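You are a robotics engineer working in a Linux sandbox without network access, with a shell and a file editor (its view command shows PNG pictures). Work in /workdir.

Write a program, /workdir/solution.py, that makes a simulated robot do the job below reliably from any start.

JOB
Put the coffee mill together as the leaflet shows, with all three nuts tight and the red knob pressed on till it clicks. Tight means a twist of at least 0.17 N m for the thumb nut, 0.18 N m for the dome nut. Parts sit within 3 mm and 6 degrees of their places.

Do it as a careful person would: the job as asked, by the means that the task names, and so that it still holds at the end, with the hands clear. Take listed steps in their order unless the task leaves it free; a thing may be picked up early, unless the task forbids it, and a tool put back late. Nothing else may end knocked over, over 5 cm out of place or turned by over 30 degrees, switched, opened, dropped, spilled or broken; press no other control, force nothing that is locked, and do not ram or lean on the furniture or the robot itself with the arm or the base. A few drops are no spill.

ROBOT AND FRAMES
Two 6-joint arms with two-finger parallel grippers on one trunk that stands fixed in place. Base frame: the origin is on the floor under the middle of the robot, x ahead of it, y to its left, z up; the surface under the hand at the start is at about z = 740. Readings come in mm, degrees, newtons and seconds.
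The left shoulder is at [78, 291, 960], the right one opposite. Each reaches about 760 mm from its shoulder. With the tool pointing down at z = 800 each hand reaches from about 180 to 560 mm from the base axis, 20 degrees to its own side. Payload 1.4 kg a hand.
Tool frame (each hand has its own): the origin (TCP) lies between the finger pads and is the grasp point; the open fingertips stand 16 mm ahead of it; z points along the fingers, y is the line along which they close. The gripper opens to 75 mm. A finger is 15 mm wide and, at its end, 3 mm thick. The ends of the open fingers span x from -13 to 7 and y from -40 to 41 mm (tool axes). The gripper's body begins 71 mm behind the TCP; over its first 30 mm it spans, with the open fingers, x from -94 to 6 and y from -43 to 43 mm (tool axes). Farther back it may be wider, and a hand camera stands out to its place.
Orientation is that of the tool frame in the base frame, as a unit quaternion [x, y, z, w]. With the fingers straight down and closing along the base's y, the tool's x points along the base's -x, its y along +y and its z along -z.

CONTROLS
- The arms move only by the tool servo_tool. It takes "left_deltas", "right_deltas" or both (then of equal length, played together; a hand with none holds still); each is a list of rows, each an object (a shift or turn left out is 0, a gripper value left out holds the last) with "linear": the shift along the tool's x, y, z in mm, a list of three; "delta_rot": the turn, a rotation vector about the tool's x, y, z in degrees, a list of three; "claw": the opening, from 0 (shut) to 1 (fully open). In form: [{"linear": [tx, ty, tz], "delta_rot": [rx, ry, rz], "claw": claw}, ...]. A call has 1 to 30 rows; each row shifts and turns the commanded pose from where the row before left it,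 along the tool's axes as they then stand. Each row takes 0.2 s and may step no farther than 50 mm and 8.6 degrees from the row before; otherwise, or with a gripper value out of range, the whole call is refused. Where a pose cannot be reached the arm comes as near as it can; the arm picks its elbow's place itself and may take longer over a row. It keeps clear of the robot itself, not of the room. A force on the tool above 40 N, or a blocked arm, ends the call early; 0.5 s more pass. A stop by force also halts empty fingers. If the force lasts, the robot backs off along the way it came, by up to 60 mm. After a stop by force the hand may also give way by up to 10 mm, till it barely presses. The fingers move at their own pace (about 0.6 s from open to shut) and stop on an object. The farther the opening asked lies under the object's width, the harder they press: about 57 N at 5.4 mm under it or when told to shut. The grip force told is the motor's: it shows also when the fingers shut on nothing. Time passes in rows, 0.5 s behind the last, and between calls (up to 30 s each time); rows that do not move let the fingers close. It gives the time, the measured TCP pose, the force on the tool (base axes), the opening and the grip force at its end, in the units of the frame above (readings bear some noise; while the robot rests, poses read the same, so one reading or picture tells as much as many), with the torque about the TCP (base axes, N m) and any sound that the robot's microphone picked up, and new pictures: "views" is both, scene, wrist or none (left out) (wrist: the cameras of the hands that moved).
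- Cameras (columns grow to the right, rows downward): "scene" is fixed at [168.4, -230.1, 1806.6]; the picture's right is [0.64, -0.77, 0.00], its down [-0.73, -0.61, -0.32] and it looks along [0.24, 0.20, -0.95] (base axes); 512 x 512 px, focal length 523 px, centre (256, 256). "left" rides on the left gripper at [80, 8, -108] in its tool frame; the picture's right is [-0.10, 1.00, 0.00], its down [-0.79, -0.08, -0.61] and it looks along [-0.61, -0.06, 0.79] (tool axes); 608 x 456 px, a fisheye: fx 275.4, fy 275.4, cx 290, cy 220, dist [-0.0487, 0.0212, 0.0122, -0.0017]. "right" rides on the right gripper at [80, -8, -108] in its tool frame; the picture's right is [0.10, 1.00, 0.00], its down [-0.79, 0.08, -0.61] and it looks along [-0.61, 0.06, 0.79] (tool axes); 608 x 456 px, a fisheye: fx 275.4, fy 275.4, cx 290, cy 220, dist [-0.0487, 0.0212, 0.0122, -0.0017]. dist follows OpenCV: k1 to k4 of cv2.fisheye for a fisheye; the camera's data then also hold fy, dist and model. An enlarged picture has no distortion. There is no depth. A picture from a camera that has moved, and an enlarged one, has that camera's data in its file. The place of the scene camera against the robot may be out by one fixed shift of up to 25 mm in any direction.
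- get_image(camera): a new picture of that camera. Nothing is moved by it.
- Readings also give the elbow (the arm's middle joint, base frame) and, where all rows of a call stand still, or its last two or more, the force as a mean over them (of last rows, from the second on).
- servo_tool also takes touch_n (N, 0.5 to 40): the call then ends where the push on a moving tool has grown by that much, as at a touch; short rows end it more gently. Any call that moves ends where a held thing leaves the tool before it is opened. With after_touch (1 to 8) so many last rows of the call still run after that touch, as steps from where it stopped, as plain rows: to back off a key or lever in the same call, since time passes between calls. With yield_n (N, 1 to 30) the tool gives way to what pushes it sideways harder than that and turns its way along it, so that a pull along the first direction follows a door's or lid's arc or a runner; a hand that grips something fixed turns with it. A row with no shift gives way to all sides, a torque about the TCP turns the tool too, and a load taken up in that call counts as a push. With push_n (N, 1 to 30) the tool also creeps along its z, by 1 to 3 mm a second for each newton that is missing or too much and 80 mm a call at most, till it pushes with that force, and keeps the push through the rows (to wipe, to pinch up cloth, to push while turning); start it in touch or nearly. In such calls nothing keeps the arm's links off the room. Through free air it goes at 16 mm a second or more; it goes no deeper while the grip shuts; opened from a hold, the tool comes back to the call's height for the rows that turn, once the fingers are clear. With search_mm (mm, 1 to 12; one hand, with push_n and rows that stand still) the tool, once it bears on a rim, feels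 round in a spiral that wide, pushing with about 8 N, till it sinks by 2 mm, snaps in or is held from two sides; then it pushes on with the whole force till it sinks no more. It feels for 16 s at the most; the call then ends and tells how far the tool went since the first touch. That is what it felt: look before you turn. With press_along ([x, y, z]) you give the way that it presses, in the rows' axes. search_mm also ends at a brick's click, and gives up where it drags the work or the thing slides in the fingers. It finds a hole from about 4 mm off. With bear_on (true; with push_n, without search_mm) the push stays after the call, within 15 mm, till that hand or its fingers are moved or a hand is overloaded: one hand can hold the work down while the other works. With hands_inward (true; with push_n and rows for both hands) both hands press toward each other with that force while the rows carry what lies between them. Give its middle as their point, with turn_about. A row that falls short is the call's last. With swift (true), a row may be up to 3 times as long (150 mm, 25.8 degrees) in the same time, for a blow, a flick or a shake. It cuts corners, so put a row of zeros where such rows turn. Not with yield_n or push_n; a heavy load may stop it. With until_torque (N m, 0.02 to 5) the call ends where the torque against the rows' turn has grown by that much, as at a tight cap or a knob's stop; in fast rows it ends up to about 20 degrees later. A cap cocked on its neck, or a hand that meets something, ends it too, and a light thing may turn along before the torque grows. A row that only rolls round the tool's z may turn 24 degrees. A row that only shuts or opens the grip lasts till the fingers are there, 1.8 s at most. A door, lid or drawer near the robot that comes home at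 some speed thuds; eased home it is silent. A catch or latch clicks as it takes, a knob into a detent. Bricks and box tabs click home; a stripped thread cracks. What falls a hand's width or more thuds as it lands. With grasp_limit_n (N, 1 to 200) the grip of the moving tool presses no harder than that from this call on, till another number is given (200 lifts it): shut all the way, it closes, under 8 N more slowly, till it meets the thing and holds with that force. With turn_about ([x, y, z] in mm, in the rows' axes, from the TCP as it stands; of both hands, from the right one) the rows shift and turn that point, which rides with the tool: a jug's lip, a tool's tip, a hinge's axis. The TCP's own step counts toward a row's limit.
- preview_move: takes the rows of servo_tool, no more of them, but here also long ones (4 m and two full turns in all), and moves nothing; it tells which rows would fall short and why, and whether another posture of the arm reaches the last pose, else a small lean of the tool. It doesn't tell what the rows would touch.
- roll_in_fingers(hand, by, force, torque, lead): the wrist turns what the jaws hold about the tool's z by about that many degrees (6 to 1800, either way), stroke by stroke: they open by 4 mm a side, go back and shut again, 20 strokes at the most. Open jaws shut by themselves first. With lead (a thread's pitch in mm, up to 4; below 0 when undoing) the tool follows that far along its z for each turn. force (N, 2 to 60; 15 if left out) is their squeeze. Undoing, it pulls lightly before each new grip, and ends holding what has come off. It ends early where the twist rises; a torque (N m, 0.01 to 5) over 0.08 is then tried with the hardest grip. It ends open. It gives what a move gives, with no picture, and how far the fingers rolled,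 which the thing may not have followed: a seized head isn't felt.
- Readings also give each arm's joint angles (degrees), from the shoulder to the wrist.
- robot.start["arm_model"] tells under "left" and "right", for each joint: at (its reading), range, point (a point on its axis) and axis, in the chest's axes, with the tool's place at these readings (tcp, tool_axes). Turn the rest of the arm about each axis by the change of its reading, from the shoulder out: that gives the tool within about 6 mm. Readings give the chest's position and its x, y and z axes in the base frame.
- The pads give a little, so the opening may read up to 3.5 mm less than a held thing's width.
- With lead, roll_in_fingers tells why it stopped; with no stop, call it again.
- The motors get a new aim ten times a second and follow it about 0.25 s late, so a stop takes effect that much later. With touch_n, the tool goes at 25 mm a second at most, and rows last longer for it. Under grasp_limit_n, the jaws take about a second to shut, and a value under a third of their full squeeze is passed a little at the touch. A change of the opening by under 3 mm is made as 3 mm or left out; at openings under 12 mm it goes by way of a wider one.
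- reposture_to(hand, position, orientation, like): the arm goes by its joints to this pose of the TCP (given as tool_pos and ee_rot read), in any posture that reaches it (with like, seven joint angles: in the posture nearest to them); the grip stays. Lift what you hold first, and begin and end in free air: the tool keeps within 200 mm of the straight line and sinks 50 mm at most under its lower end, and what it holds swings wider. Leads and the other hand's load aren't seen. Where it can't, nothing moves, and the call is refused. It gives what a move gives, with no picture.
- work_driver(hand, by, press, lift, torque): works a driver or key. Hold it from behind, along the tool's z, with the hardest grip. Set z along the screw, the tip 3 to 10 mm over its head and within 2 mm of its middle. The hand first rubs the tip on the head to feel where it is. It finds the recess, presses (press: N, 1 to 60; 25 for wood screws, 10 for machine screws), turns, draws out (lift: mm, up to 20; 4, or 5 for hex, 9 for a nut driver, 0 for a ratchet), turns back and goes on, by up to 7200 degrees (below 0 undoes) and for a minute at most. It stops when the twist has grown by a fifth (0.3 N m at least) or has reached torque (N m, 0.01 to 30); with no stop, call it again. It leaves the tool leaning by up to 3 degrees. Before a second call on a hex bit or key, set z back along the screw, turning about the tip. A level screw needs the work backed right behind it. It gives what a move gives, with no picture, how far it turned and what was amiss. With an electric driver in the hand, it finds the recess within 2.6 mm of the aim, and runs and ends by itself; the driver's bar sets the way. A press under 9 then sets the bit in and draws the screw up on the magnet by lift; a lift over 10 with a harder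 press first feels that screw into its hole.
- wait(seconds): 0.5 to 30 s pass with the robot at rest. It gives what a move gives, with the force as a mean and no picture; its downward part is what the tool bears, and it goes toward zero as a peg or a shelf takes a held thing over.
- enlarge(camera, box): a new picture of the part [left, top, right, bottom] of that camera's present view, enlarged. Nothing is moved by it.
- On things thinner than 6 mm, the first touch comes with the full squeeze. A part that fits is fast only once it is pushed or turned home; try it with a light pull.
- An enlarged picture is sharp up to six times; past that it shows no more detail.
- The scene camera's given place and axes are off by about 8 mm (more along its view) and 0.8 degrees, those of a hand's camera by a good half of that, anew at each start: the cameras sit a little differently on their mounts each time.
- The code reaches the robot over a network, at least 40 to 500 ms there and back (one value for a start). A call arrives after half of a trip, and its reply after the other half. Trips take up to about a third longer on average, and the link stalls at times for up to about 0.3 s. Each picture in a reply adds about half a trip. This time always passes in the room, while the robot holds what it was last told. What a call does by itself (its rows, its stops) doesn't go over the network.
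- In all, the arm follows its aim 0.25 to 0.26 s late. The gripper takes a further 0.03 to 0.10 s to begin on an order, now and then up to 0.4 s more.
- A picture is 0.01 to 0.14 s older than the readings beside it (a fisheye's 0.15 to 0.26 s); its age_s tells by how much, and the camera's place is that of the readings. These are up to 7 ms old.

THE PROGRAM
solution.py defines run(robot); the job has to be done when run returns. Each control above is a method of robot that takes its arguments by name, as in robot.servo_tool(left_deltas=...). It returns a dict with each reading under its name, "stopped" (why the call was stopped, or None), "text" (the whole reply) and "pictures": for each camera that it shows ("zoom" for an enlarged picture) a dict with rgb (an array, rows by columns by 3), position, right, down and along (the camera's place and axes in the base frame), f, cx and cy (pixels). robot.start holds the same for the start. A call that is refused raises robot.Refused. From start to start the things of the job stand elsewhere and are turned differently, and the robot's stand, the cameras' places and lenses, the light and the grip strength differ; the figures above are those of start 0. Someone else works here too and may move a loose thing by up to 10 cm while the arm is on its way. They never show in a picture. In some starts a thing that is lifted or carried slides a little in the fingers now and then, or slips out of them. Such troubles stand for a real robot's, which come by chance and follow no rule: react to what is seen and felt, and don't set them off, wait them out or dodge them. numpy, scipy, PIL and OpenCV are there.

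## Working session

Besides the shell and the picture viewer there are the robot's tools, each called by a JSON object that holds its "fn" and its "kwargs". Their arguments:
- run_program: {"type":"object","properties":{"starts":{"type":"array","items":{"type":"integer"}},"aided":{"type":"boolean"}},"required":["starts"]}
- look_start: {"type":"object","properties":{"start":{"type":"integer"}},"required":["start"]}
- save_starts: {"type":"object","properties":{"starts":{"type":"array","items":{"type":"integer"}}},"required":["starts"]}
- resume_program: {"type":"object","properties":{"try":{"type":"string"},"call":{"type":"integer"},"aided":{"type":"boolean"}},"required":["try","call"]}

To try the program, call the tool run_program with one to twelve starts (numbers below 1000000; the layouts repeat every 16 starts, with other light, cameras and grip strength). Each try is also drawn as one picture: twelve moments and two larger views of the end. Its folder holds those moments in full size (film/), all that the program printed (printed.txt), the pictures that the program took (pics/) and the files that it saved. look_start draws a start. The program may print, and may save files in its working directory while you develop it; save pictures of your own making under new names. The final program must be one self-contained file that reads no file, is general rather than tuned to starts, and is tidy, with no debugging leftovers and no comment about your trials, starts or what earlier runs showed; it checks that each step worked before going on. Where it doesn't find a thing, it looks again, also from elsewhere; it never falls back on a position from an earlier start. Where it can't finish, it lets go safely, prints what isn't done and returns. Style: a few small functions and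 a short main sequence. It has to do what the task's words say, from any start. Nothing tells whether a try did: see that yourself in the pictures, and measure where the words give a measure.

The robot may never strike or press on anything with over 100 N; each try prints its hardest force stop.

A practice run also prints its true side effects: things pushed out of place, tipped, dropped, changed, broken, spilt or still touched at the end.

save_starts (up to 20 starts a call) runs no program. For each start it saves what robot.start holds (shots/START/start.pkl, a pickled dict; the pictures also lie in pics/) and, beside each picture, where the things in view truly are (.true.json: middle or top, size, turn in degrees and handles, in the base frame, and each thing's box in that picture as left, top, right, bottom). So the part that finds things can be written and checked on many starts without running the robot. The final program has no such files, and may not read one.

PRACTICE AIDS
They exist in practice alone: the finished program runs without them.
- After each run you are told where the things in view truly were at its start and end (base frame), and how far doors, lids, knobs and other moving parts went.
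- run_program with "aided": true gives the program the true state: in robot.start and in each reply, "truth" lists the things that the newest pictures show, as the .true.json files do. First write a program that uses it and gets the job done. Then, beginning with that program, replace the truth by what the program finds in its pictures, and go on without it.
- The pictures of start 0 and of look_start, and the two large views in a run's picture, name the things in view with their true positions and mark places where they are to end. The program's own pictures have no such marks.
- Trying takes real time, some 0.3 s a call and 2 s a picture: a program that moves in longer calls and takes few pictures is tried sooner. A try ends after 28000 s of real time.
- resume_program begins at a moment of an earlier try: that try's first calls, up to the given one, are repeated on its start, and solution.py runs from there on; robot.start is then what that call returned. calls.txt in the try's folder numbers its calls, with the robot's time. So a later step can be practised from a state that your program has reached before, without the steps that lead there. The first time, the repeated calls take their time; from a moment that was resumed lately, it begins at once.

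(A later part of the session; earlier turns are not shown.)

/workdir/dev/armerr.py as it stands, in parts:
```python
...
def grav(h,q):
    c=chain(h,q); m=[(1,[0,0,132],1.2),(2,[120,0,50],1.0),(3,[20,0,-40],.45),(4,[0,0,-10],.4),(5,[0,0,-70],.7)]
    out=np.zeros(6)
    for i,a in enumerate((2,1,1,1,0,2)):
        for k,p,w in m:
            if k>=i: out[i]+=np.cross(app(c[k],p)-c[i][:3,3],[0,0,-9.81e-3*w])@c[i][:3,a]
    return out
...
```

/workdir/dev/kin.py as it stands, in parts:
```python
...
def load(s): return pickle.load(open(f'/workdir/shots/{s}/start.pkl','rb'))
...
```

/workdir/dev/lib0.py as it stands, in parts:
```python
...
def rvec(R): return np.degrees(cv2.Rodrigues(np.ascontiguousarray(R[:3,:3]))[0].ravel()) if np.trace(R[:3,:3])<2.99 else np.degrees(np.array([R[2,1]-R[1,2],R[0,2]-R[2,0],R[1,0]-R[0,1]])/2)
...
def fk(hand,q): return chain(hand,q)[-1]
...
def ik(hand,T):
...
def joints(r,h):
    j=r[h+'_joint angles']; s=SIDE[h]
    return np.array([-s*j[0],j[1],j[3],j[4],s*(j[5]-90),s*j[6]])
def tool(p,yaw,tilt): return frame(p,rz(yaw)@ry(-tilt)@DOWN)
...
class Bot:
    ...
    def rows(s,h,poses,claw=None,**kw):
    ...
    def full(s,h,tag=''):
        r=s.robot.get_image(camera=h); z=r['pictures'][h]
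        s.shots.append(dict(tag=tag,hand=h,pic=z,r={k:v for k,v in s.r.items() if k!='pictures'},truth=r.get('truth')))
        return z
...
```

View /workdir/dev/m.png

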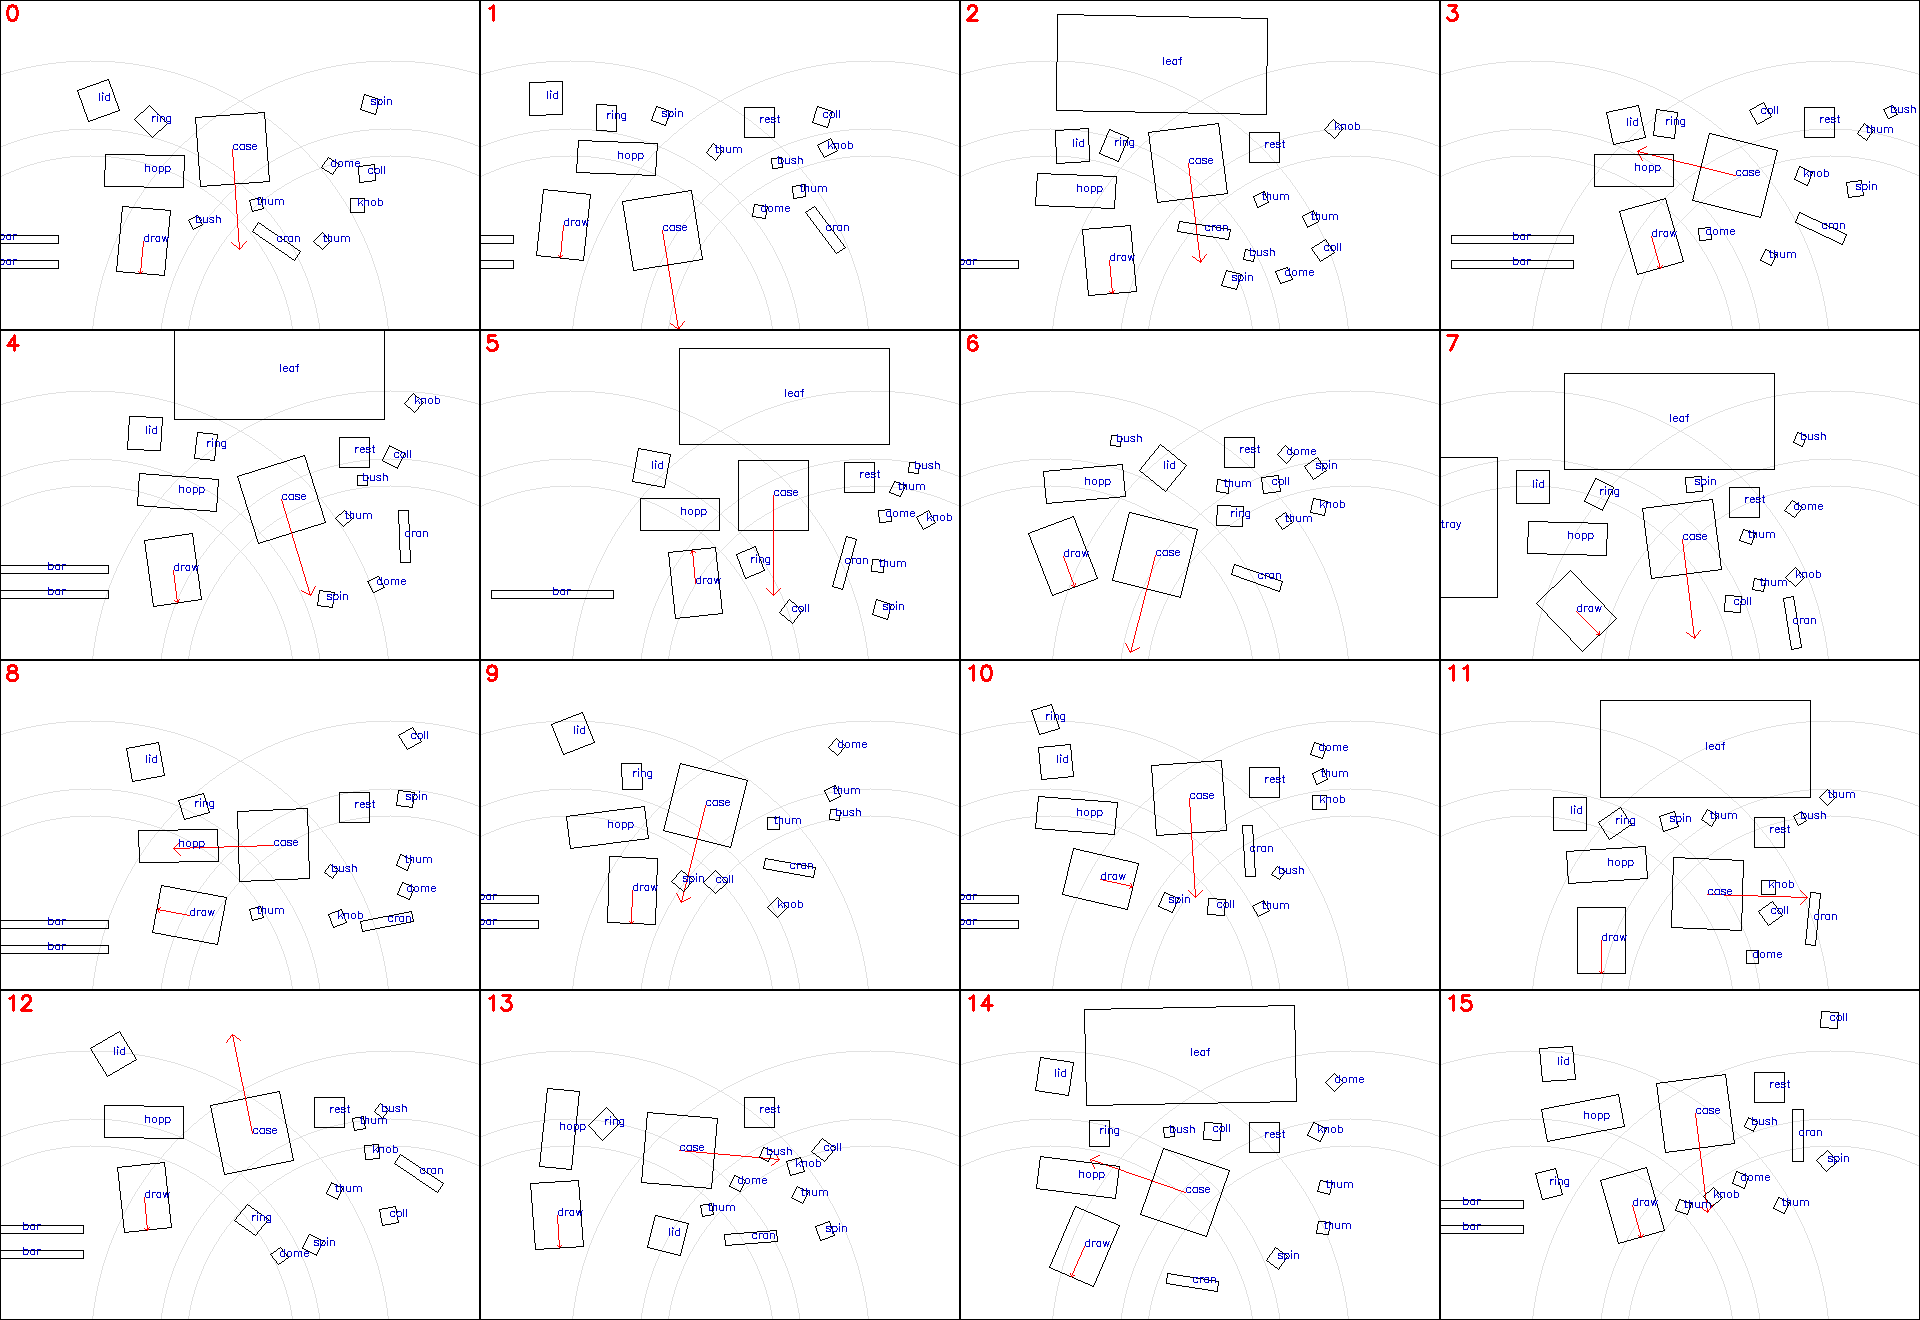

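```bash
mkdir -p /workdir/src; cd /workdir/src; cat > a_geometry.py <<'E'
"""Puts the coffee mill together in the order of its leaflet.

Parts are found by fitting their outlines to the hand cameras' pictures. Sightings of the case
calibrate the arms, and every step is looked at before the next one begins. Units: mm, degrees, N.
"""
import cv2
import numpy as np
from scipy.optimize import linear_sum_assignment
from scipy.spatial import ConvexHull
from scipy.spatial.transform import Rotation

MAT = 740.0
inv, norm = np.linalg.inv, np.linalg.norm


class Failed(Exception):
    """A step did not work."""


# ---------------------------------------------------------------- geometry

def unit(v):
    return v / (norm(v, axis=-1, keepdims=True) + 1e-12)


def frame(place=(0, 0, 0), turn=(0, 0, 0)):
    """A pose from a position and a rotation vector."""
    pose = np.eye(4)
    pose[:3, :3] = cv2.Rodrigues(np.radians(np.array(turn, float)))[0]
    pose[:3, 3] = place
    return pose


def shift(x=0, y=0, z=0):
    return frame((x, y, z))


def turn(x=0, y=0, z=0):
    return frame(turn=(x, y, z))


def twist(six):
    return frame(six[:3], six[3:])


def untwist(pose):
    return np.r_[pose[:3, 3], Rotation.from_matrix(pose[:3, :3]).as_rotvec(degrees=True)]


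def apply(pose, points):
    return np.asarray(points, float) @ pose[:3, :3].T + pose[:3, 3]


def between(a, b, share):
    step = untwist(inv(a) @ b)
    return a @ twist(step * share)


def wrap(angle, period=360):
    return (angle + period / 2) % period - period / 2


def heading(vector):
    return np.degrees(np.arctan2(vector[1], vector[0]))


def lean(pose):
    """The angle between a pose's z and the vertical."""
    return np.degrees(np.arccos(np.clip(pose[2, 2], -1, 1)))


def on_mat(x, y, yaw=0):
    return frame((x, y, MAT), (0, 0, yaw))


def pointing(place, yaw, tilt):
    """A tool pose, fingers down but leaning by tilt toward the heading yaw."""
    return frame(place, (0, 0, yaw)) @ turn(y=180 - tilt)


def slopes(function, at, step=1e-3):
    """The Jacobian of a function by differences."""
    value = function(at)
    return np.stack([(function(at + step * d) - value) / step for d in np.eye(len(at))], -1)


# ---------------------------------------------------------------- kinematics

SIDES = {"left": 1, "right": -1}
RANGES = np.array([[-148, 148], [-88, 118], [20, 175], [-88, 88], [-88, 88], [-118, 118]], float)
AXES = (2, 1, 1, 1, 0, 2)
LINKS = ([0, 0, 0], [20, 0, 0], [0, 0, 264], [245, 0, 60], [0, 0, -74], [0, 0, 0])
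ZEROS = (0, 0, -90, -90, 0, 0)
FLANGE = frame((-44, 0, -166.3), (0, 180, 0))
MASSES = ((1, [0, 0, 132], 1.2), (2, [120, 0, 50], 1.0), (3, [20, 0, -40], 0.45), (4, [0, 0, -10], 0.4),
          (5, [0, 0, -70], 0.7))


def shoulder(side):
    return np.array([60.0, 300.0 * SIDES[side], 960.0])


def chain(side, joints):
    """The frames of the six joints and of the tool."""
    frames = [frame(shoulder(side))]
    for link, axis, zero, angle in zip(LINKS, AXES, ZEROS, joints):
        frames.append(frames[-1] @ frame(link, np.eye(3)[axis] * (angle + zero)))
    return np.array(frames[1:] + [frames[-1] @ FLANGE])


def forward(side, joints):
    return chain(side, joints)[-1]


def inverse(side, pose):
    """The joint angles for a tool pose; not-a-number where it is too far."""
    wrist = pose @ inv(FLANGE)
    swing = heading(wrist[:3, 3] - shoulder(side))
    wrist = turn(z=-swing) @ frame(-shoulder(side)) @ wrist
    pitch, bend, roll = Rotation.from_matrix(wrist[:3, :3]).as_euler("YXZ", degrees=True)
    x, _, z = wrist[:3, 3] - apply(turn(y=pitch), LINKS[4]) - LINKS[1]
    upper, fore = norm(LINKS[2]), norm(LINKS[3])
    cosine = (x * x + z * z - upper ** 2 - fore ** 2) / (2 * upper * fore)
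    if abs(cosine) > 1:
        return np.full(6, np.nan)
    knee = np.arccos(cosine)
    lift = heading([z, x]) - heading([upper + fore * cosine, fore * np.sin(knee)])
    elbow = np.degrees(knee) + heading(LINKS[3][::2])
    return np.array([swing, lift, elbow, pitch + 180 - lift - elbow, bend, roll])


def leeway(joints):
    """How far the joints are from their limits."""
    return np.nan_to_num(np.minimum(joints - RANGES[:, 0], RANGES[:, 1] - joints).min(), nan=-99)


def torques(frames, place, force, moment=(0, 0, 0)):
    """The joint torques (N m) of a force at a place and a moment."""
    axes = frames[np.arange(6), :3, AXES]
    return ((np.cross(place - frames[:6, :3, 3], force) / 1000 + moment) * axes).sum(1)


def own_weight(side, joints):
    frames = chain(side, joints)
    return sum(torques(frames, apply(frames[link], at), [0, 0, -9.81 * mass]) * (np.arange(6) <= link)
               for link, at, mass in MASSES)
E
cd /workdir/dev; cat > t.py <<'E'
import sys,time; sys.path.insert(0,'../src')
from a_geometry import *
import lib0, armerr
q=np.array([10,20,100,50,10,30.])
print(abs(forward('left',q)-lib0.fk('left',q)).max(), inverse('left',forward('left',q)), own_weight('left',q), armerr.grav('left',q))
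print(abs(pointing([1,2,3],30,20)-lib0.tool([1,2,3],30,20)).max())
for f in(lambda:forward('left',q),lambda:own_weight('left',q),lambda:inverse('left',lib0.frame([300,200,900],lib0.DOWN))):
    t=time.time(); [f() for _ in range(200)]; print((time.time()-t)*5,'ms')
E
python t.py
cat > /workdir/solution.py <<'E'
import sys; sys.path.insert(0,'/workdir/dev')
from lib0 import *
def run(robot):
    b=Bot(robot); h='right'; out=[]
    def go(qs):
        r=b.rows(h,[fk(h,q) for q in qs]); q=ik(h,pose(r,h)); out.append((qs[-1].copy(),q,r['clock'],r[h+'_contact_force'],r[h+'_ft_torque'])); return q
    T=tool([360,-60,900],38,15); b.swing(h,T); q0=ik(h,T)
    go([q0-3]); go([q0-3]); go([q0]); go([q0]); go([q0]*10)
    c=q0.copy()
    for k in range(8): c=c+.1; go([c])
    for k in range(30): c=c-.1; go([c])
    c=c+2.2; go([c]); go([c])
    for k in range(6): c=c+.05; go([c])
    go([c]*25)
    pickle.dump(out,open('out.pkl','wb'))
E
```

```text
1.1102230246251565e-16 [ 10.  20. 100.  50.  10.  30.] [ 0.    8.08  5.29  0.35 -0.09  0.  ] [ 0.    8.08  5.29  0.35 -0.09  0.  ]
1.6653345369377348e-16
0.08672595024108887 ms
0.2530670166015625 ms
0.10745882987976074 ms
```

{"fn": "run_program", "kwargs": {"starts": [0]}}

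```text
start 0: the program crashed; ended at 4 s after 2 calls; force stops 0; side effects: none; picture: runs/008_start0/film.png
truly, at the start (base frame, mm): mill case middle [481.0, 15.0, 796.0], turned -86.0 degrees; grounds drawer middle [298.0, 193.0, 763.0], turned -95.0 degrees; burr spindle middle [571.0, -260.0, 797.0], turned 163.0 degrees; ring burr middle [537.0, 178.0, 751.0], turned 45.0 degrees; copper hopper middle [438.0, 191.0, 763.0], turned -91.0 degrees; bearing bush middle [335.0, 89.0, 754.0], turned 27.0 degrees; hopper lid middle [579.0, 283.0, 747.0], turned -160.0 degrees; notched collar middle [433.0, -254.0, 744.0], turned 5.0 degrees; mill crank middle [297.0, -73.0, 753.0], turned -125.0 degrees; thumb nut middle [298.0, -164.0, 747.0], turned -45.0 degrees; thumb nut middle [371.0, -33.0, 747.0], turned 15.0 degrees; dome nut middle [448.0, -181.0, 749.0], turned -124.0 degrees; crank knob middle [369.0, -235.0, 753.0], turned 91.0 degrees; seal stand middle [379.0, -760.0, 749.0], turned 90.0 degrees; dark bar middle [302.0, 485.0, 748.0], turned -90.0 degrees; dark bar middle [252.0, 485.0, 748.0], turned -90.0 degrees
truly, at the end (base frame, mm): mill case middle [481.0, 15.0, 796.0], turned -86.0 degrees; grounds drawer middle [298.0, 193.0, 763.0], turned -95.0 degrees; burr spindle middle [571.0, -260.0, 797.0], turned 163.0 degrees; ring burr middle [537.0, 178.0, 751.0], turned 45.0 degrees; copper hopper middle [438.0, 191.0, 763.0], turned -91.0 degrees; bearing bush middle [335.0, 89.0, 754.0], turned 27.0 degrees; hopper lid middle [579.0, 283.0, 747.0], turned -160.0 degrees; notched collar middle [433.0, -254.0, 744.0], turned 5.0 degrees; mill crank middle [297.0, -73.0, 753.0], turned -125.0 degrees; thumb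 nut middle [298.0, -164.0, 747.0], turned -45.0 degrees; thumb nut middle [371.0, -33.0, 747.0], turned 15.0 degrees; dome nut middle [448.0, -181.0, 749.0], turned -124.0 degrees; crank knob middle [369.0, -235.0, 753.0], turned 91.0 degrees; spindle rest middle [535.0, -128.0, 750.0], turned 90.0 degrees; coffee mill leaflet middle [690.0, -2.0, 873.0], turned -88.0 degrees; dark bar middle [302.0, 485.0, 748.0], turned -90.0 degrees
Traceback (most recent call last):
  File "solution.py", line 8, in run
    go([q0-3]); go([q0-3]); go([q0]); go([q0]); go([q0]*10)
    ~~^^^^^^^^
  File "solution.py", line 6, in go
    r=b.rows(h,[fk(h,q) for q in qs]); q=ik(h,pose(r,h)); out.append((qs[-1].copy(),q,r['clock'],r[h+'_contact_force'],r[h+'_ft_torque'])); return q
  File "/workdir/dev/lib0.py", line 66, in rows
    s.r=s.robot.servo_tool(**{h+'_deltas':rows},**kw)
        ~~~~~~~~~~~~~~~~~~^^^^^^^^^^^^^^^^^^^^^^^^^^^
Refused: row 1 steps farther than a row can; nothing moved
```

```bash
cd /workdir; sed -i 's/go(\[q0-3\]); go(\[q0-3\]); go(\[q0\]);/go([q0-1,q0-2,q0-3]); go([q0-3]); go([q0-2,q0-1,q0]);/; s/c=c+2.2; go(\[c\]);/c=c+2.2; go([c-1.1,c]);/' solution.py; cat solution.py
```

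```text
import sys; sys.path.insert(0,'/workdir/dev')
from lib0 import *
def run(robot):
    b=Bot(robot); h='right'; out=[]
    def go(qs):
        r=b.rows(h,[fk(h,q) for q in qs]); q=ik(h,pose(r,h)); out.append((qs[-1].copy(),q,r['clock'],r[h+'_contact_force'],r[h+'_ft_torque'])); return q
    T=tool([360,-60,900],38,15); b.swing(h,T); q0=ik(h,T)
    go([q0-1,q0-2,q0-3]); go([q0-3]); go([q0-2,q0-1,q0]); go([q0]); go([q0]*10)
    c=q0.copy()
    for k in range(8): c=c+.1; go([c])
    for k in range(30): c=c-.1; go([c])
    c=c+2.2; go([c-1.1,c]); go([c])
    for k in range(6): c=c+.05; go([c])
    go([c]*25)
    pickle.dump(out,open('out.pkl','wb'))
```

{"fn": "run_program", "kwargs": {"starts": [0]}}

```text
start 0: the program ran to its end; ended at 53 s after 53 calls; force stops 0; side effects: none; picture: runs/009_start0/film.png
truly, at the start (base frame, mm): mill case middle [481.0, 15.0, 796.0], turned -86.0 degrees; grounds drawer middle [298.0, 193.0, 763.0], turned -95.0 degrees; burr spindle middle [571.0, -260.0, 797.0], turned 163.0 degrees; ring burr middle [537.0, 178.0, 751.0], turned 45.0 degrees; copper hopper middle [438.0, 191.0, 763.0], turned -91.0 degrees; bearing bush middle [335.0, 89.0, 754.0], turned 27.0 degrees; hopper lid middle [579.0, 283.0, 747.0], turned -160.0 degrees; notched collar middle [433.0, -254.0, 744.0], turned 5.0 degrees; mill crank middle [297.0, -73.0, 753.0], turned -125.0 degrees; thumb nut middle [298.0, -164.0, 747.0], turned -45.0 degrees; thumb nut middle [371.0, -33.0, 747.0], turned 15.0 degrees; dome nut middle [448.0, -181.0, 749.0], turned -124.0 degrees; crank knob middle [369.0, -235.0, 753.0], turned 91.0 degrees; seal stand middle [379.0, -760.0, 749.0], turned 90.0 degrees; dark bar middle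 [302.0, 485.0, 748.0], turned -90.0 degrees; dark bar middle [252.0, 485.0, 748.0], turned -90.0 degrees
truly, at the end (base frame, mm): mill case middle [481.0, 15.0, 796.0], turned -86.0 degrees; grounds drawer middle [298.0, 193.0, 763.0], turned -95.0 degrees; burr spindle middle [571.0, -260.0, 797.0], turned 163.0 degrees; ring burr middle [537.0, 178.0, 751.0], turned 45.0 degrees; copper hopper middle [438.0, 191.0, 763.0], turned -91.0 degrees; bearing bush middle [335.0, 89.0, 754.0], turned 27.0 degrees; hopper lid middle [579.0, 283.0, 747.0], turned -160.0 degrees; notched collar middle [433.0, -254.0, 744.0], turned 5.0 degrees; mill crank middle [297.0, -73.0, 753.0], turned -125.0 degrees; thumb nut middle [298.0, -164.0, 747.0], turned -45.0 degrees; thumb nut middle [371.0, -33.0, 747.0], turned 15.0 degrees; dome nut middle [448.0, -181.0, 749.0], turned -124.0 degrees; crank knob middle [369.0, -235.0, 753.0], turned 91.0 degrees; spindle rest middle [535.0, -128.0, 750.0], turned 90.0 degrees; coffee mill leaflet middle [690.0, -2.0, 873.0], turned -88.0 degrees; dark bar middle [302.0, 485.0, 748.0], turned -90.0 degrees
```

```bash
cd /workdir/runs/009_start0; python -c "
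import pickle,numpy as np
np.set_printoptions(precision=2,suppress=True,linewidth=200)
o=pickle.load(open('out.pkl','rb')); q0=o[2][0]
for i,(c,q,t,f,m) in enumerate(o):
    if i<9 or i%2==0 or i>42: print(i,t,round((c-q0)[0],2),q-q0,c-q,f)
"
```

```text
0 5.4 -3.0 [-2.61 -1.65 -1.8  -1.86 -2.26 -2.27] [-0.39 -1.35 -1.2  -1.14 -0.74 -0.73] [1.1, 0.2, -3.5]
1 6.1 -3.0 [-2.64 -1.87 -1.82 -2.1  -2.63 -2.65] [-0.36 -1.13 -1.18 -0.9  -0.37 -0.35] [-1.5, -0.2, -3.1]
2 7.4 0.0 [-0.16 -1.18 -0.41 -0.84 -1.05 -0.88] [0.16 1.18 0.41 0.84 1.05 0.88] [0.5, 0.5, 1.3]
3 8.2 0.0 [-0.16 -1.17 -0.28 -0.85 -0.7  -0.57] [0.16 1.17 0.28 0.85 0.7  0.57] [-0.1, -0.5, 1.9]
4 10.8 0.0 [-0.15 -1.1  -0.35 -0.74 -0.65 -0.48] [0.15 1.1  0.35 0.74 0.65 0.48] [-0.1, -1.3, 0.8]
5 11.6 0.1 [-0.16 -1.1  -0.29 -0.69 -0.61 -0.47] [0.26 1.2  0.39 0.79 0.71 0.57] [-0.6, -2.2, 1.4]
6 12.3 0.2 [ 0.02 -1.03 -0.24 -0.66 -0.71 -0.53] [0.18 1.23 0.44 0.86 0.91 0.73] [-0.6, -0.9, 2.7]
7 13.3 0.3 [ 0.1  -0.91 -0.09 -0.6  -0.59 -0.41] [0.2  1.21 0.39 0.9  0.89 0.71] [0.4, 0.1, 2.6]
8 14.1 0.4 [ 0.13 -0.68 -0.02 -0.65 -0.25 -0.38] [0.27 1.08 0.42 1.05 0.65 0.78] [-0.8, -0.3, 2.3]
10 15.7 0.6 [ 0.25 -0.27 -0.07  0.03 -0.06  0.16] [0.35 0.87 0.67 0.57 0.66 0.44] [1.3, -0.5, 1.5]
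12 17.2 0.8 [ 0.52 -0.11 -0.09  0.27 -0.09  0.11] [0.28 0.91 0.89 0.53 0.89 0.69] [-0.1, 0.0, 1.6]
14 18.8 0.6 [ 0.47 -0.11 -0.04  0.32 -0.02  0.3 ] [0.13 0.71 0.64 0.28 0.62 0.3 ] [1.7, 0.7, 3.3]
16 20.3 0.4 [ 0.32 -0.17  0.13  0.22 -0.    0.3 ] [0.08 0.57 0.27 0.18 0.4  0.1 ] [-0.8, -0.2, 1.8]
18 21.9 0.2 [ 0.21 -0.15  0.13  0.19  0.01  0.3 ] [-0.01  0.35  0.07  0.01  0.19 -0.1 ] [-1.0, 0.2, 1.1]
20 23.4 0.0 [ 0.18 -0.08  0.    0.29 -0.09  0.35] [-0.18  0.08 -0.   -0.29  0.09 -0.35] [-3.5, -1.3, -1.0]
22 25.0 -0.2 [ 0.16 -0.14  0.07  0.17 -0.15  0.12] [-0.36 -0.06 -0.27 -0.37 -0.05 -0.32] [-3.1, -1.6, -0.4]
24 26.6 -0.4 [-0.19 -0.15  0.02  0.24 -0.11  0.1 ] [-0.21 -0.25 -0.42 -0.64 -0.29 -0.5 ] [-3.2, -1.5, -1.3]
26 28.1 -0.6 [-0.33 -0.08 -0.07  0.18 -0.25  0.04] [-0.27 -0.52 -0.53 -0.78 -0.35 -0.64] [-0.4, -0.2, -1.2]
28 29.7 -0.8 [-0.48 -0.26  0.12 -0.09 -0.22 -0.18] [-0.32 -0.54 -0.92 -0.71 -0.58 -0.62] [-1.9, -0.4, -2.7]
30 31.2 -1.0 [-0.84 -0.15 -0.25 -0.19 -0.2  -0.3 ] [-0.16 -0.85 -0.75 -0.81 -0.8  -0.7 ] [-2.5, -0.7, -1.9]
32 33.0 -1.2 [-0.89 -0.11 -0.56 -0.49 -0.69 -0.65] [-0.31 -1.09 -0.64 -0.71 -0.51 -0.55] [-0.1, 0.3, -1.4]
34 34.6 -1.4 [-1.26 -0.22 -0.43 -0.66 -0.58 -0.77] [-0.14 -1.18 -0.97 -0.74 -0.82 -0.63] [0.1, 0.1, -2.4]
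36 36.2 -1.6 [-1.36 -0.2  -0.71 -0.65 -0.91 -0.84] [-0.24 -1.4  -0.89 -0.95 -0.69 -0.76] [-1.3, -0.3, -2.9]
38 37.8 -1.8 [-1.61 -0.27 -0.75 -1.24 -1.06 -1.26] [-0.19 -1.53 -1.05 -0.56 -0.74 -0.54] [-1.3, 0.3, -3.3]
40 39.4 -2.0 [-1.76 -0.5  -1.02 -1.36 -1.42 -1.49] [-0.24 -1.5  -0.98 -0.64 -0.58 -0.51] [-1.4, 0.9, -2.9]
42 41.1 -2.2 [-2.07 -0.98 -0.93 -1.67 -1.47 -1.39] [-0.13 -1.22 -1.27 -0.53 -0.73 -0.81] [-1.4, -0.2, -4.1]
43 42.1 -0.0 [-0.28 -0.88 -1.01 -0.99 -0.76 -0.54] [0.28 0.88 1.01 0.99 0.76 0.54] [0.2, 0.1, 2.0]
44 42.9 -0.0 [-0.22 -0.88 -0.96 -0.73 -0.63 -0.37] [0.22 0.88 0.96 0.73 0.63 0.37] [0.9, 0.0, 1.5]
45 43.6 0.05 [-0.22 -0.92 -0.51 -0.77 -0.63 -0.41] [0.27 0.97 0.56 0.82 0.68 0.46] [1.4, 1.1, 2.3]
46 44.4 0.1 [-0.08 -0.87 -0.49 -0.71 -0.61 -0.44] [0.18 0.97 0.59 0.81 0.71 0.54] [0.1, -0.3, 2.4]
47 45.2 0.15 [-0.05 -0.83 -0.47 -0.63 -0.69 -0.47] [0.2  0.98 0.62 0.78 0.84 0.62] [0.6, 0.2, 2.3]
48 46.0 0.2 [-0.08 -0.85 -0.37 -0.61 -0.64 -0.43] [0.28 1.05 0.57 0.81 0.84 0.63] [-0.3, -0.5, 1.1]
49 46.8 0.25 [-0.08 -0.88 -0.27 -0.67 -0.65 -0.44] [0.33 1.13 0.52 0.92 0.9  0.69] [1.4, -0.7, 1.9]
50 47.5 0.3 [-0.07 -0.88 -0.22 -0.62 -0.22 -0.29] [0.37 1.18 0.52 0.92 0.52 0.59] [1.3, 0.2, 3.0]
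51 53.1 0.3 [ 0.   -0.82 -0.11 -0.57 -0.15 -0.27] [0.3  1.12 0.41 0.87 0.45 0.57] [0.1, -0.2, 2.3]
```

```bash
cat > /workdir/solution.py <<'E'
import sys; sys.path.insert(0,'/workdir/dev')
from lib0 import *
def run(robot):
    b=Bot(robot); h='right'; out=[]
    def note(tag,r): out.append((tag,ik(h,b.cmd[h]),ik(h,pose(r,h)),joints(r,h),r[h+'_tool_pos'],r[h+'_ee_rot'],r['clock']))
    def go(tag,qs): note(tag,b.rows(h,[fk(h,q) for q in qs]))
    T=tool([360,-60,900],38,15); b.swing(h,T); q0=ik(h,T)
    for k in range(4): go('hold',[q0])
    for k in range(4): note('wait',robot.wait(seconds=.5))
    band=np.array([.25,1.1,.8,.8,.7,.6])
    rng=np.random.default_rng(0)
    for n in (2,5,10):
      for sg in (1,-1):
        for k in range(4):
            t=q0+rng.normal(0,.3,6)
            c0=ik(h,b.cmd[h]); a=t-sg*(band+1)
            go('',[c0+(a-c0)*i/4 for i in range(1,5)]+[a,a-(-sg*band),t-sg*(1-band)*1]+[t+sg*band-sg*(1-i/n) for i in range(1,n+1)]); out[-1]=(f'app {n} {sg}',t)+out[-1][2:]
            note('after',robot.wait(seconds=1)); out[-1]=('after',t)+out[-1][2:]
    pickle.dump(out,open('out.pkl','wb'))
E
cat > /workdir/dev/r.sh <<'E'
#!/bin/bash
# cd to the newest run
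ls -d /workdir/runs/* | tail -${1:-1}
E
chmod +x /workdir/dev/r.sh
```

```text
(no output)
```

{"fn": "run_program", "kwargs": {"starts": [0]}}

```text
start 0: the program ran to its end; ended at 125 s after 57 calls; force stops 0; side effects: none; picture: runs/010_start0/film.png
truly, at the start (base frame, mm): mill case middle [481.0, 15.0, 796.0], turned -86.0 degrees; grounds drawer middle [298.0, 193.0, 763.0], turned -95.0 degrees; burr spindle middle [571.0, -260.0, 797.0], turned 163.0 degrees; ring burr middle [537.0, 178.0, 751.0], turned 45.0 degrees; copper hopper middle [438.0, 191.0, 763.0], turned -91.0 degrees; bearing bush middle [335.0, 89.0, 754.0], turned 27.0 degrees; hopper lid middle [579.0, 283.0, 747.0], turned -160.0 degrees; notched collar middle [433.0, -254.0, 744.0], turned 5.0 degrees; mill crank middle [297.0, -73.0, 753.0], turned -125.0 degrees; thumb nut middle [298.0, -164.0, 747.0], turned -45.0 degrees; thumb nut middle [371.0, -33.0, 747.0], turned 15.0 degrees; dome nut middle [448.0, -181.0, 749.0], turned -124.0 degrees; crank knob middle [369.0, -235.0, 753.0], turned 91.0 degrees; seal stand middle [379.0, -760.0, 749.0], turned 90.0 degrees; dark bar middle [302.0, 485.0, 748.0], turned -90.0 degrees; dark bar middle [252.0, 485.0, 748.0], turned -90.0 degrees
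truly, at the end (base frame, mm): mill case middle [481.0, 15.0, 796.0], turned -86.0 degrees; grounds drawer middle [298.0, 193.0, 763.0], turned -95.0 degrees; burr spindle middle [571.0, -260.0, 797.0], turned 163.0 degrees; ring burr middle [537.0, 178.0, 751.0], turned 45.0 degrees; copper hopper middle [438.0, 191.0, 763.0], turned -91.0 degrees; bearing bush middle [335.0, 89.0, 754.0], turned 27.0 degrees; hopper lid middle [579.0, 283.0, 747.0], turned -160.0 degrees; notched collar middle [433.0, -254.0, 744.0], turned 5.0 degrees; mill crank middle [297.0, -73.0, 753.0], turned -125.0 degrees; thumb nut middle [298.0, -164.0, 747.0], turned -45.0 degrees; thumb nut middle [371.0, -33.0, 747.0], turned 15.0 degrees; dome nut middle [448.0, -181.0, 749.0], turned -124.0 degrees; crank knob middle [369.0, -235.0, 753.0], turned 91.0 degrees; spindle rest middle [535.0, -128.0, 750.0], turned 90.0 degrees; coffee mill leaflet middle [690.0, -2.0, 873.0], turned -88.0 degrees; dark bar middle [302.0, 485.0, 748.0], turned -90.0 degrees
```

```bash
cd $(/workdir/dev/r.sh); python -c "
import pickle,numpy as np
np.set_printoptions(precision=2,suppress=True,linewidth=200)
o=pickle.load(open('out.pkl','rb'))
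for tag,c,q,j,p,e,t in o[:8]: print(tag,q-c,j,p,e)
for a,b in zip(o[8::2],o[9::2]): print(a[0],a[2]-a[1],b[2]-a[2],b[3]-b[2])
"
```

```text
hold [-0.03 -0.97 -0.38  0.49  0.55  0.4 ] [38.7 21.3 95.  47.8  0.3 -0.3] [360.0, -58.6, 907.8] [-0.326, 0.935, 0.049, 0.129]
hold [-0.03 -0.97 -0.37  0.47  0.55  0.4 ] [38.7 21.3 95.1 47.8  0.3 -0.3] [360.0, -58.6, 907.7] [-0.326, 0.935, 0.049, 0.129]
hold [-0.02 -0.98 -0.33  0.44  0.55  0.39] [38.7 21.3 95.1 47.8  0.3 -0.3] [359.9, -58.6, 907.6] [-0.326, 0.935, 0.049, 0.129]
hold [-0.03 -0.99 -0.29  0.42  0.55  0.4 ] [38.7 21.3 95.1 47.8  0.3 -0.3] [359.9, -58.7, 907.5] [-0.326, 0.935, 0.049, 0.129]
wait [-0.02 -1.   -0.25  0.39  0.55  0.39] [38.7 21.3 95.1 47.8  0.3 -0.3] [359.8, -58.7, 907.4] [-0.326, 0.935, 0.049, 0.129]
wait [-0.03 -1.03 -0.19  0.36  0.55  0.39] [38.7 21.3 95.1 47.8  0.3 -0.3] [359.7, -58.8, 907.3] [-0.326, 0.935, 0.049, 0.129]
wait [ 0.04 -0.83 -0.5   0.61  0.46  0.34] [38.7 21.3 95.1 47.8  0.3 -0.3] [359.8, -58.4, 907.4] [-0.326, 0.935, 0.048, 0.128]
wait [ 0.04 -0.85 -0.43  0.56  0.46  0.34] [38.7 21.3 95.2 47.8  0.3 -0.3] [359.7, -58.5, 907.2] [-0.326, 0.935, 0.048, 0.128]
app 2 1 [-0.12 -0.11  0.43 -0.32 -0.18  0.02] [ 0.    0.12 -0.    0.16  0.24  0.11] [ 0.02  0.04 -0.07  0.07 -0.03 -0.  ]
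app 2 1 [-0.31  0.07 -0.23  0.2   0.03  0.08] [ 0.02 -0.1   0.27 -0.12  0.16  0.1 ] [ 0.04  0.04 -0.08  0.03 -0.03  0.05]
app 2 1 [ 0.01 -0.25  0.65 -0.44 -0.08 -0.1 ] [0.04 0.04 0.03 0.05 0.06 0.17] [-0.02 -0.02  0.05  0.05 -0.04 -0.04]
app 2 1 [-0.06  0.02  0.27 -0.31 -0.15 -0.27] [ 0.06  0.03 -0.05  0.12  0.04  0.08] [ 0.01  0.04 -0.03  0.12  0.08  0.03]
app 2 -1 [-0.01  0.24  0.36  0.15  0.14 -0.07] [-0.08  0.03 -0.16 -0.12  0.05  0.07] [ 0.05  0.01  0.08 -0.02 -0.08 -0.02]
app 2 -1 [-0.09 -0.11  0.87 -0.17  0.05  0.02] [-0.04 -0.   -0.23 -0.02  0.01 -0.19] [-0.03  0.08 -0.14  0.07 -0.06 -0.  ]
app 2 -1 [-0.18  0.22  0.5  -0.1   0.14  0.06] [ 0.04 -0.06 -0.06 -0.09 -0.08 -0.03] [-0.02  0.09 -0.13  0.08 -0.01 -0.05]
app 2 -1 [ 0.02  0.08  0.72  0.03 -0.12 -0.1 ] [-0.15 -0.13  0.1  -0.33  0.02  0.04] [ 0.06  0.03 -0.14  0.13 -0.06  0.02]
app 5 1 [-0.22 -0.26  0.67 -0.59 -0.09  0.01] [ 0.08  0.35 -0.09  0.57  0.06  0.13] [ 0.04  0.02 -0.03  0.02  0.    0.01]
app 5 1 [-0.09  0.09  0.14  0.01 -0.02  0.1 ] [-0.08  0.07 -0.02  0.12  0.2   0.05] [-0.   -0.08  0.01 -0.   -0.05 -0.02]
app 5 1 [-0.12 -0.15  0.5  -0.34 -0.01 -0.05] [0.07 0.09 0.25 0.03 0.   0.04] [ 0.02  0.02 -0.02  0.01 -0.02 -0.07]
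app 5 1 [-0.39 -0.18  0.22 -0.2   0.13  0.2 ] [ 0.04  0.06 -0.04  0.1   0.04  0.07] [ 0.01  0.03 -0.02  0.   -0.02 -0.03]
app 5 -1 [-0.23  0.56  0.16  0.15  0.1   0.03] [-0.06 -0.48  0.12 -0.62  0.04  0.1 ] [ 0.03  0.02  0.03  0.01 -0.07 -0.07]
app 5 -1 [-0.1   0.3   0.36 -0.19  0.01  0.17] [-0.05 -0.22 -0.01 -0.24 -0.05 -0.05] [-0.03  0.02 -0.15  0.06  0.02 -0.05]
app 5 -1 [ 0.09  0.39  0.57 -0.25 -0.21 -0.09] [-0.05  0.   -0.07 -0.04 -0.03  0.05] [-0.02 -0.08  0.08 -0.05 -0.07 -0.03]
app 5 -1 [-0.02  0.38  0.52 -0.2  -0.16 -0.08] [-0.07 -0.29 -0.02 -0.29 -0.07  0.01] [ 0.01 -0.06  0.08 -0.06  0.04  0.01]
app 10 1 [-0.24  0.02  0.31 -0.3   0.05  0.31] [ 0.1   0.06 -0.03  0.12 -0.08  0.02] [-0.08  0.   -0.02  0.04  0.06 -0.08]
app 10 1 [-0.22  0.13  0.38 -0.18  0.05  0.04] [ 0.01  0.05 -0.01  0.07  0.05  0.1 ] [ 0.    0.05 -0.07  0.03 -0.02  0.02]
app 10 1 [ 0.13  0.16  0.09 -0.15 -0.31 -0.05] [-0.05  0.11 -0.02  0.16  0.37  0.22] [ 0.03  0.02 -0.04  0.   -0.07  0.01]
app 10 1 [-0.04  0.05  0.08 -0.11 -0.25  0.1 ] [0.   0.03 0.05 0.04 0.05 0.1 ] [-0.04 -0.04  0.01 -0.    0.01 -0.01]
app 10 -1 [-0.    0.69 -0.06  0.15 -0.22  0.03] [ 0.06 -0.12  0.04 -0.27 -0.03 -0.06] [-0.06 -0.01 -0.04 -0.    0.06 -0.  ]
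app 10 -1 [ 0.2   0.47  0.13  0.09 -0.34  0.02] [-0.09  0.03 -0.12 -0.13 -0.07 -0.01] [-0.04 -0.07  0.01 -0.01 -0.01 -0.05]
app 10 -1 [ 0.16  0.31  0.12 -0.05 -0.21 -0.05] [-0.02 -0.02 -0.06 -0.03 -0.03  0.02] [-0.01  0.02 -0.11  0.11 -0.    0.02]
app 10 -1 [-0.1   0.62  0.33 -0.13 -0.04  0.03] [-0.01 -0.1  -0.05 -0.23 -0.01 -0.06] [-0.04  0.02 -0.03  0.07  0.01  0.06]
```

```bash
cat > /workdir/solution.py <<'E'
import sys; sys.path.insert(0,'/workdir/dev')
from lib0 import *
import time
def run(robot):
    b=Bot(robot); h='right'; out=[]
    def go(qs):
        full=[]; c=ik(h,b.cmd[h])
        for q in qs:
            D=inv(fk(h,c))@fk(h,q); n=int(max(np.linalg.norm(D[:3,3])/48,np.linalg.norm(rvec(D))/8.4))+1
            full+=[c+(q-c)*i/n for i in range(1,n+1)]; c=q
        return ik(h,pose(b.rows(h,[fk(h,q) for q in full]),h))
    T=tool([360,-60,900],38,15); b.swing(h,T); q0=ik(h,T)
    band=np.array([.25,1.2,.9,.8,.7,.6]); pat=np.array([1,1,-1,1,1,1])
    rng=np.random.default_rng(0)
    for mode in ('d1.6','d2.2','d1.6slow','pulse'):
      bias=np.zeros(6); t0=time.time()
      for k in range(6):
        t=q0+rng.normal(0,3,6); errs=[]
        q=go([t])
        if mode[0]=='d':
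          for it in range(4):
            amp=np.linspace(float(mode[1:4]),.6,12); qs=[t+bias+band*pat*a*(-1)**i for i,a in enumerate(amp)]
            if 'slow' in mode: qs=[x for x in qs for _ in(0,1)]
            q=go(qs+[t+bias]); bias+=(t-q)*.7; errs.append(q-t)
        else:
          amp=np.array([band,band])*1.2; bias=np.array([0,0,-.4,0,0,0])
          for it in range(10):
            e=t-q; sg=np.sign(e)*(abs(e)>.04); i=(sg>0).astype(int); j=np.arange(6)
            n=go([q+bias+sg*amp[i,j]+e*1.0]*2+[t+bias]); errs.append(n-t)
            amp[i,j]+=np.clip((t-n)*sg*.6+.03*abs(sg)*(abs(n-q)<.04),-.3,.3); q=n
        out.append((mode,t,np.array(errs)))
      print(mode,time.time()-t0)
    pickle.dump(out,open('out.pkl','wb'))
E
```

```text
(no output)
```

{"fn": "run_program", "kwargs": {"starts": [0]}}

```text
start 0: the program ran to its end; ended at 385 s after 157 calls; force stops 0; side effects: none; picture: runs/011_start0/film.png
truly, at the start (base frame, mm): mill case middle [481.0, 15.0, 796.0], turned -86.0 degrees; grounds drawer middle [298.0, 193.0, 763.0], turned -95.0 degrees; burr spindle middle [571.0, -260.0, 797.0], turned 163.0 degrees; ring burr middle [537.0, 178.0, 751.0], turned 45.0 degrees; copper hopper middle [438.0, 191.0, 763.0], turned -91.0 degrees; bearing bush middle [335.0, 89.0, 754.0], turned 27.0 degrees; hopper lid middle [579.0, 283.0, 747.0], turned -160.0 degrees; notched collar middle [433.0, -254.0, 744.0], turned 5.0 degrees; mill crank middle [297.0, -73.0, 753.0], turned -125.0 degrees; thumb nut middle [298.0, -164.0, 747.0], turned -45.0 degrees; thumb nut middle [371.0, -33.0, 747.0], turned 15.0 degrees; dome nut middle [448.0, -181.0, 749.0], turned -124.0 degrees; crank knob middle [369.0,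 -235.0, 753.0], turned 91.0 degrees; seal stand middle [379.0, -760.0, 749.0], turned 90.0 degrees; dark bar middle [302.0, 485.0, 748.0], turned -90.0 degrees; dark bar middle [252.0, 485.0, 748.0], turned -90.0 degrees
truly, at the end (base frame, mm): mill case middle [481.0, 15.0, 796.0], turned -86.0 degrees; grounds drawer middle [298.0, 193.0, 763.0], turned -95.0 degrees; burr spindle middle [571.0, -260.0, 797.0], turned 163.0 degrees; ring burr middle [537.0, 178.0, 751.0], turned 45.0 degrees; copper hopper middle [438.0, 191.0, 763.0], turned -91.0 degrees; bearing bush middle [335.0, 89.0, 754.0], turned 27.0 degrees; hopper lid middle [579.0, 283.0, 747.0], turned -160.0 degrees; notched collar middle [433.0, -254.0, 744.0], turned 5.0 degrees; mill crank middle [297.0, -73.0, 753.0], turned -125.0 degrees; thumb nut middle [298.0, -164.0, 747.0], turned -45.0 degrees; thumb nut middle [371.0, -33.0, 747.0], turned 15.0 degrees; dome nut middle [448.0, -181.0, 749.0], turned -124.0 degrees; crank knob middle [369.0, -235.0, 753.0], turned 91.0 degrees; spindle rest middle [535.0, -128.0, 750.0], turned 90.0 degrees; coffee mill leaflet middle [690.0, -2.0, 873.0], turned -88.0 degrees; dark bar middle [302.0, 485.0, 748.0], turned -90.0 degrees
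d1.6 78.07667303085327
d2.2 75.50564765930176
d1.6slow 122.41352820396423
pulse 72.79396772384644
```

```bash
cd $(/workdir/dev/r.sh); cat printed.txt; cat > /workdir/dev/t.py <<'E'
import sys; sys.path.insert(0,'/workdir/dev')
from lib0 import *
o=pickle.load(open('out.pkl','rb'))
for m,t,e in o: print(m,np.array([np.linalg.norm(fk('right',t+x)[:3,3]-fk('right',t)[:3,3]) for x in e]),e[-1])
E
python /workdir/dev/t.py
```

```text
d1.6 78.07667303085327
d2.2 75.50564765930176
d1.6slow 122.41352820396423
pulse 72.79396772384644
d1.6 [2.19 1.26 1.87 1.71] [-0.03  0.02  0.27 -0.1  -0.09  0.03]
d1.6 [4.57 1.31 0.33 0.58] [-0.02  0.05 -0.11  0.01 -0.06 -0.06]
d1.6 [7.74 2.03 1.13 0.42] [ 0.04  0.06 -0.08  0.1   0.03 -0.06]
d1.6 [8.04 4.25 2.58 0.86] [ 0.13 -0.04  0.07  0.01 -0.03 -0.04]
d1.6 [13.41  5.89  2.22  2.41] [-0.01  0.14 -0.46  0.05  0.04  0.12]
d1.6 [3.15 3.44 2.19 0.66] [ 0.04 -0.12  0.14 -0.06  0.1   0.01]
d2.2 [1.35 1.8  2.19 1.97] [-0.04  0.17  0.13  0.09  0.    0.23]
d2.2 [2.89 2.07 2.07 1.63] [-0.06 -0.11 -0.14  0.03  0.28  0.14]
d2.2 [2.9  2.08 1.54 1.37] [ 0.07  0.18  0.03 -0.08 -0.07 -0.21]
d2.2 [1.11 0.99 0.44 0.91] [ 0.04 -0.09 -0.06  0.   -0.13 -0.12]
d2.2 [1.42 0.65 0.73 0.96] [ 0.08 -0.14  0.02 -0.01  0.03  0.05]
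d2.2 [2.24 1.41 1.12 1.04] [-0.08  0.   -0.1  -0.06  0.1   0.14]
d1.6slow [2.88 0.27 0.82 0.39] [ 0.03 -0.02  0.05 -0.06  0.03 -0.09]
d1.6slow [0.94 1.1  0.73 0.97] [ 0.06  0.27 -0.19  0.08 -0.11 -0.14]
d1.6slow [0.94 0.75 0.63 0.61] [ 0.08  0.21 -0.25  0.23 -0.05 -0.31]
d1.6slow [0.95 0.71 0.51 0.95] [ 0.07  0.05 -0.22  0.16 -0.08 -0.34]
d1.6slow [1.08 0.68 1.36 0.88] [ 0.08  0.12 -0.08  0.15  0.04  0.03]
d1.6slow [1.64 1.4  0.81 0.36] [ 0.03  0.09 -0.19  0.17 -0.08 -0.13]
pulse [1.94 1.34 1.38 0.51 1.73 0.22 0.32 0.33 0.54 0.41] [ 0.04 -0.03 -0.04  0.03 -0.04  0.  ]
pulse [3.98 2.02 2.33 2.09 0.16 0.48 0.61 0.54 0.5  0.66] [ 0.07  0.07  0.04 -0.01 -0.09  0.02]
pulse [1.6  1.58 1.1  0.83 0.88 0.86 1.88 0.57 0.38 0.58] [ 0.03 -0.11  0.1  -0.02  0.11  0.18]
pulse [3.84 1.34 0.81 0.78 0.85 0.26 0.79 0.31 0.65 0.72] [ 0.04 -0.1   0.07 -0.18 -0.02 -0.08]
pulse [3.59 0.83 1.1  1.43 0.27 1.83 0.67 1.14 1.31 0.33] [ 0.05  0.07 -0.14  0.15 -0.01  0.07]
pulse [3.49 1.68 1.24 1.58 1.43 1.11 0.83 0.47 0.88 0.41] [ 0.01  0.01 -0.07  0.04 -0.12 -0.  ]
```

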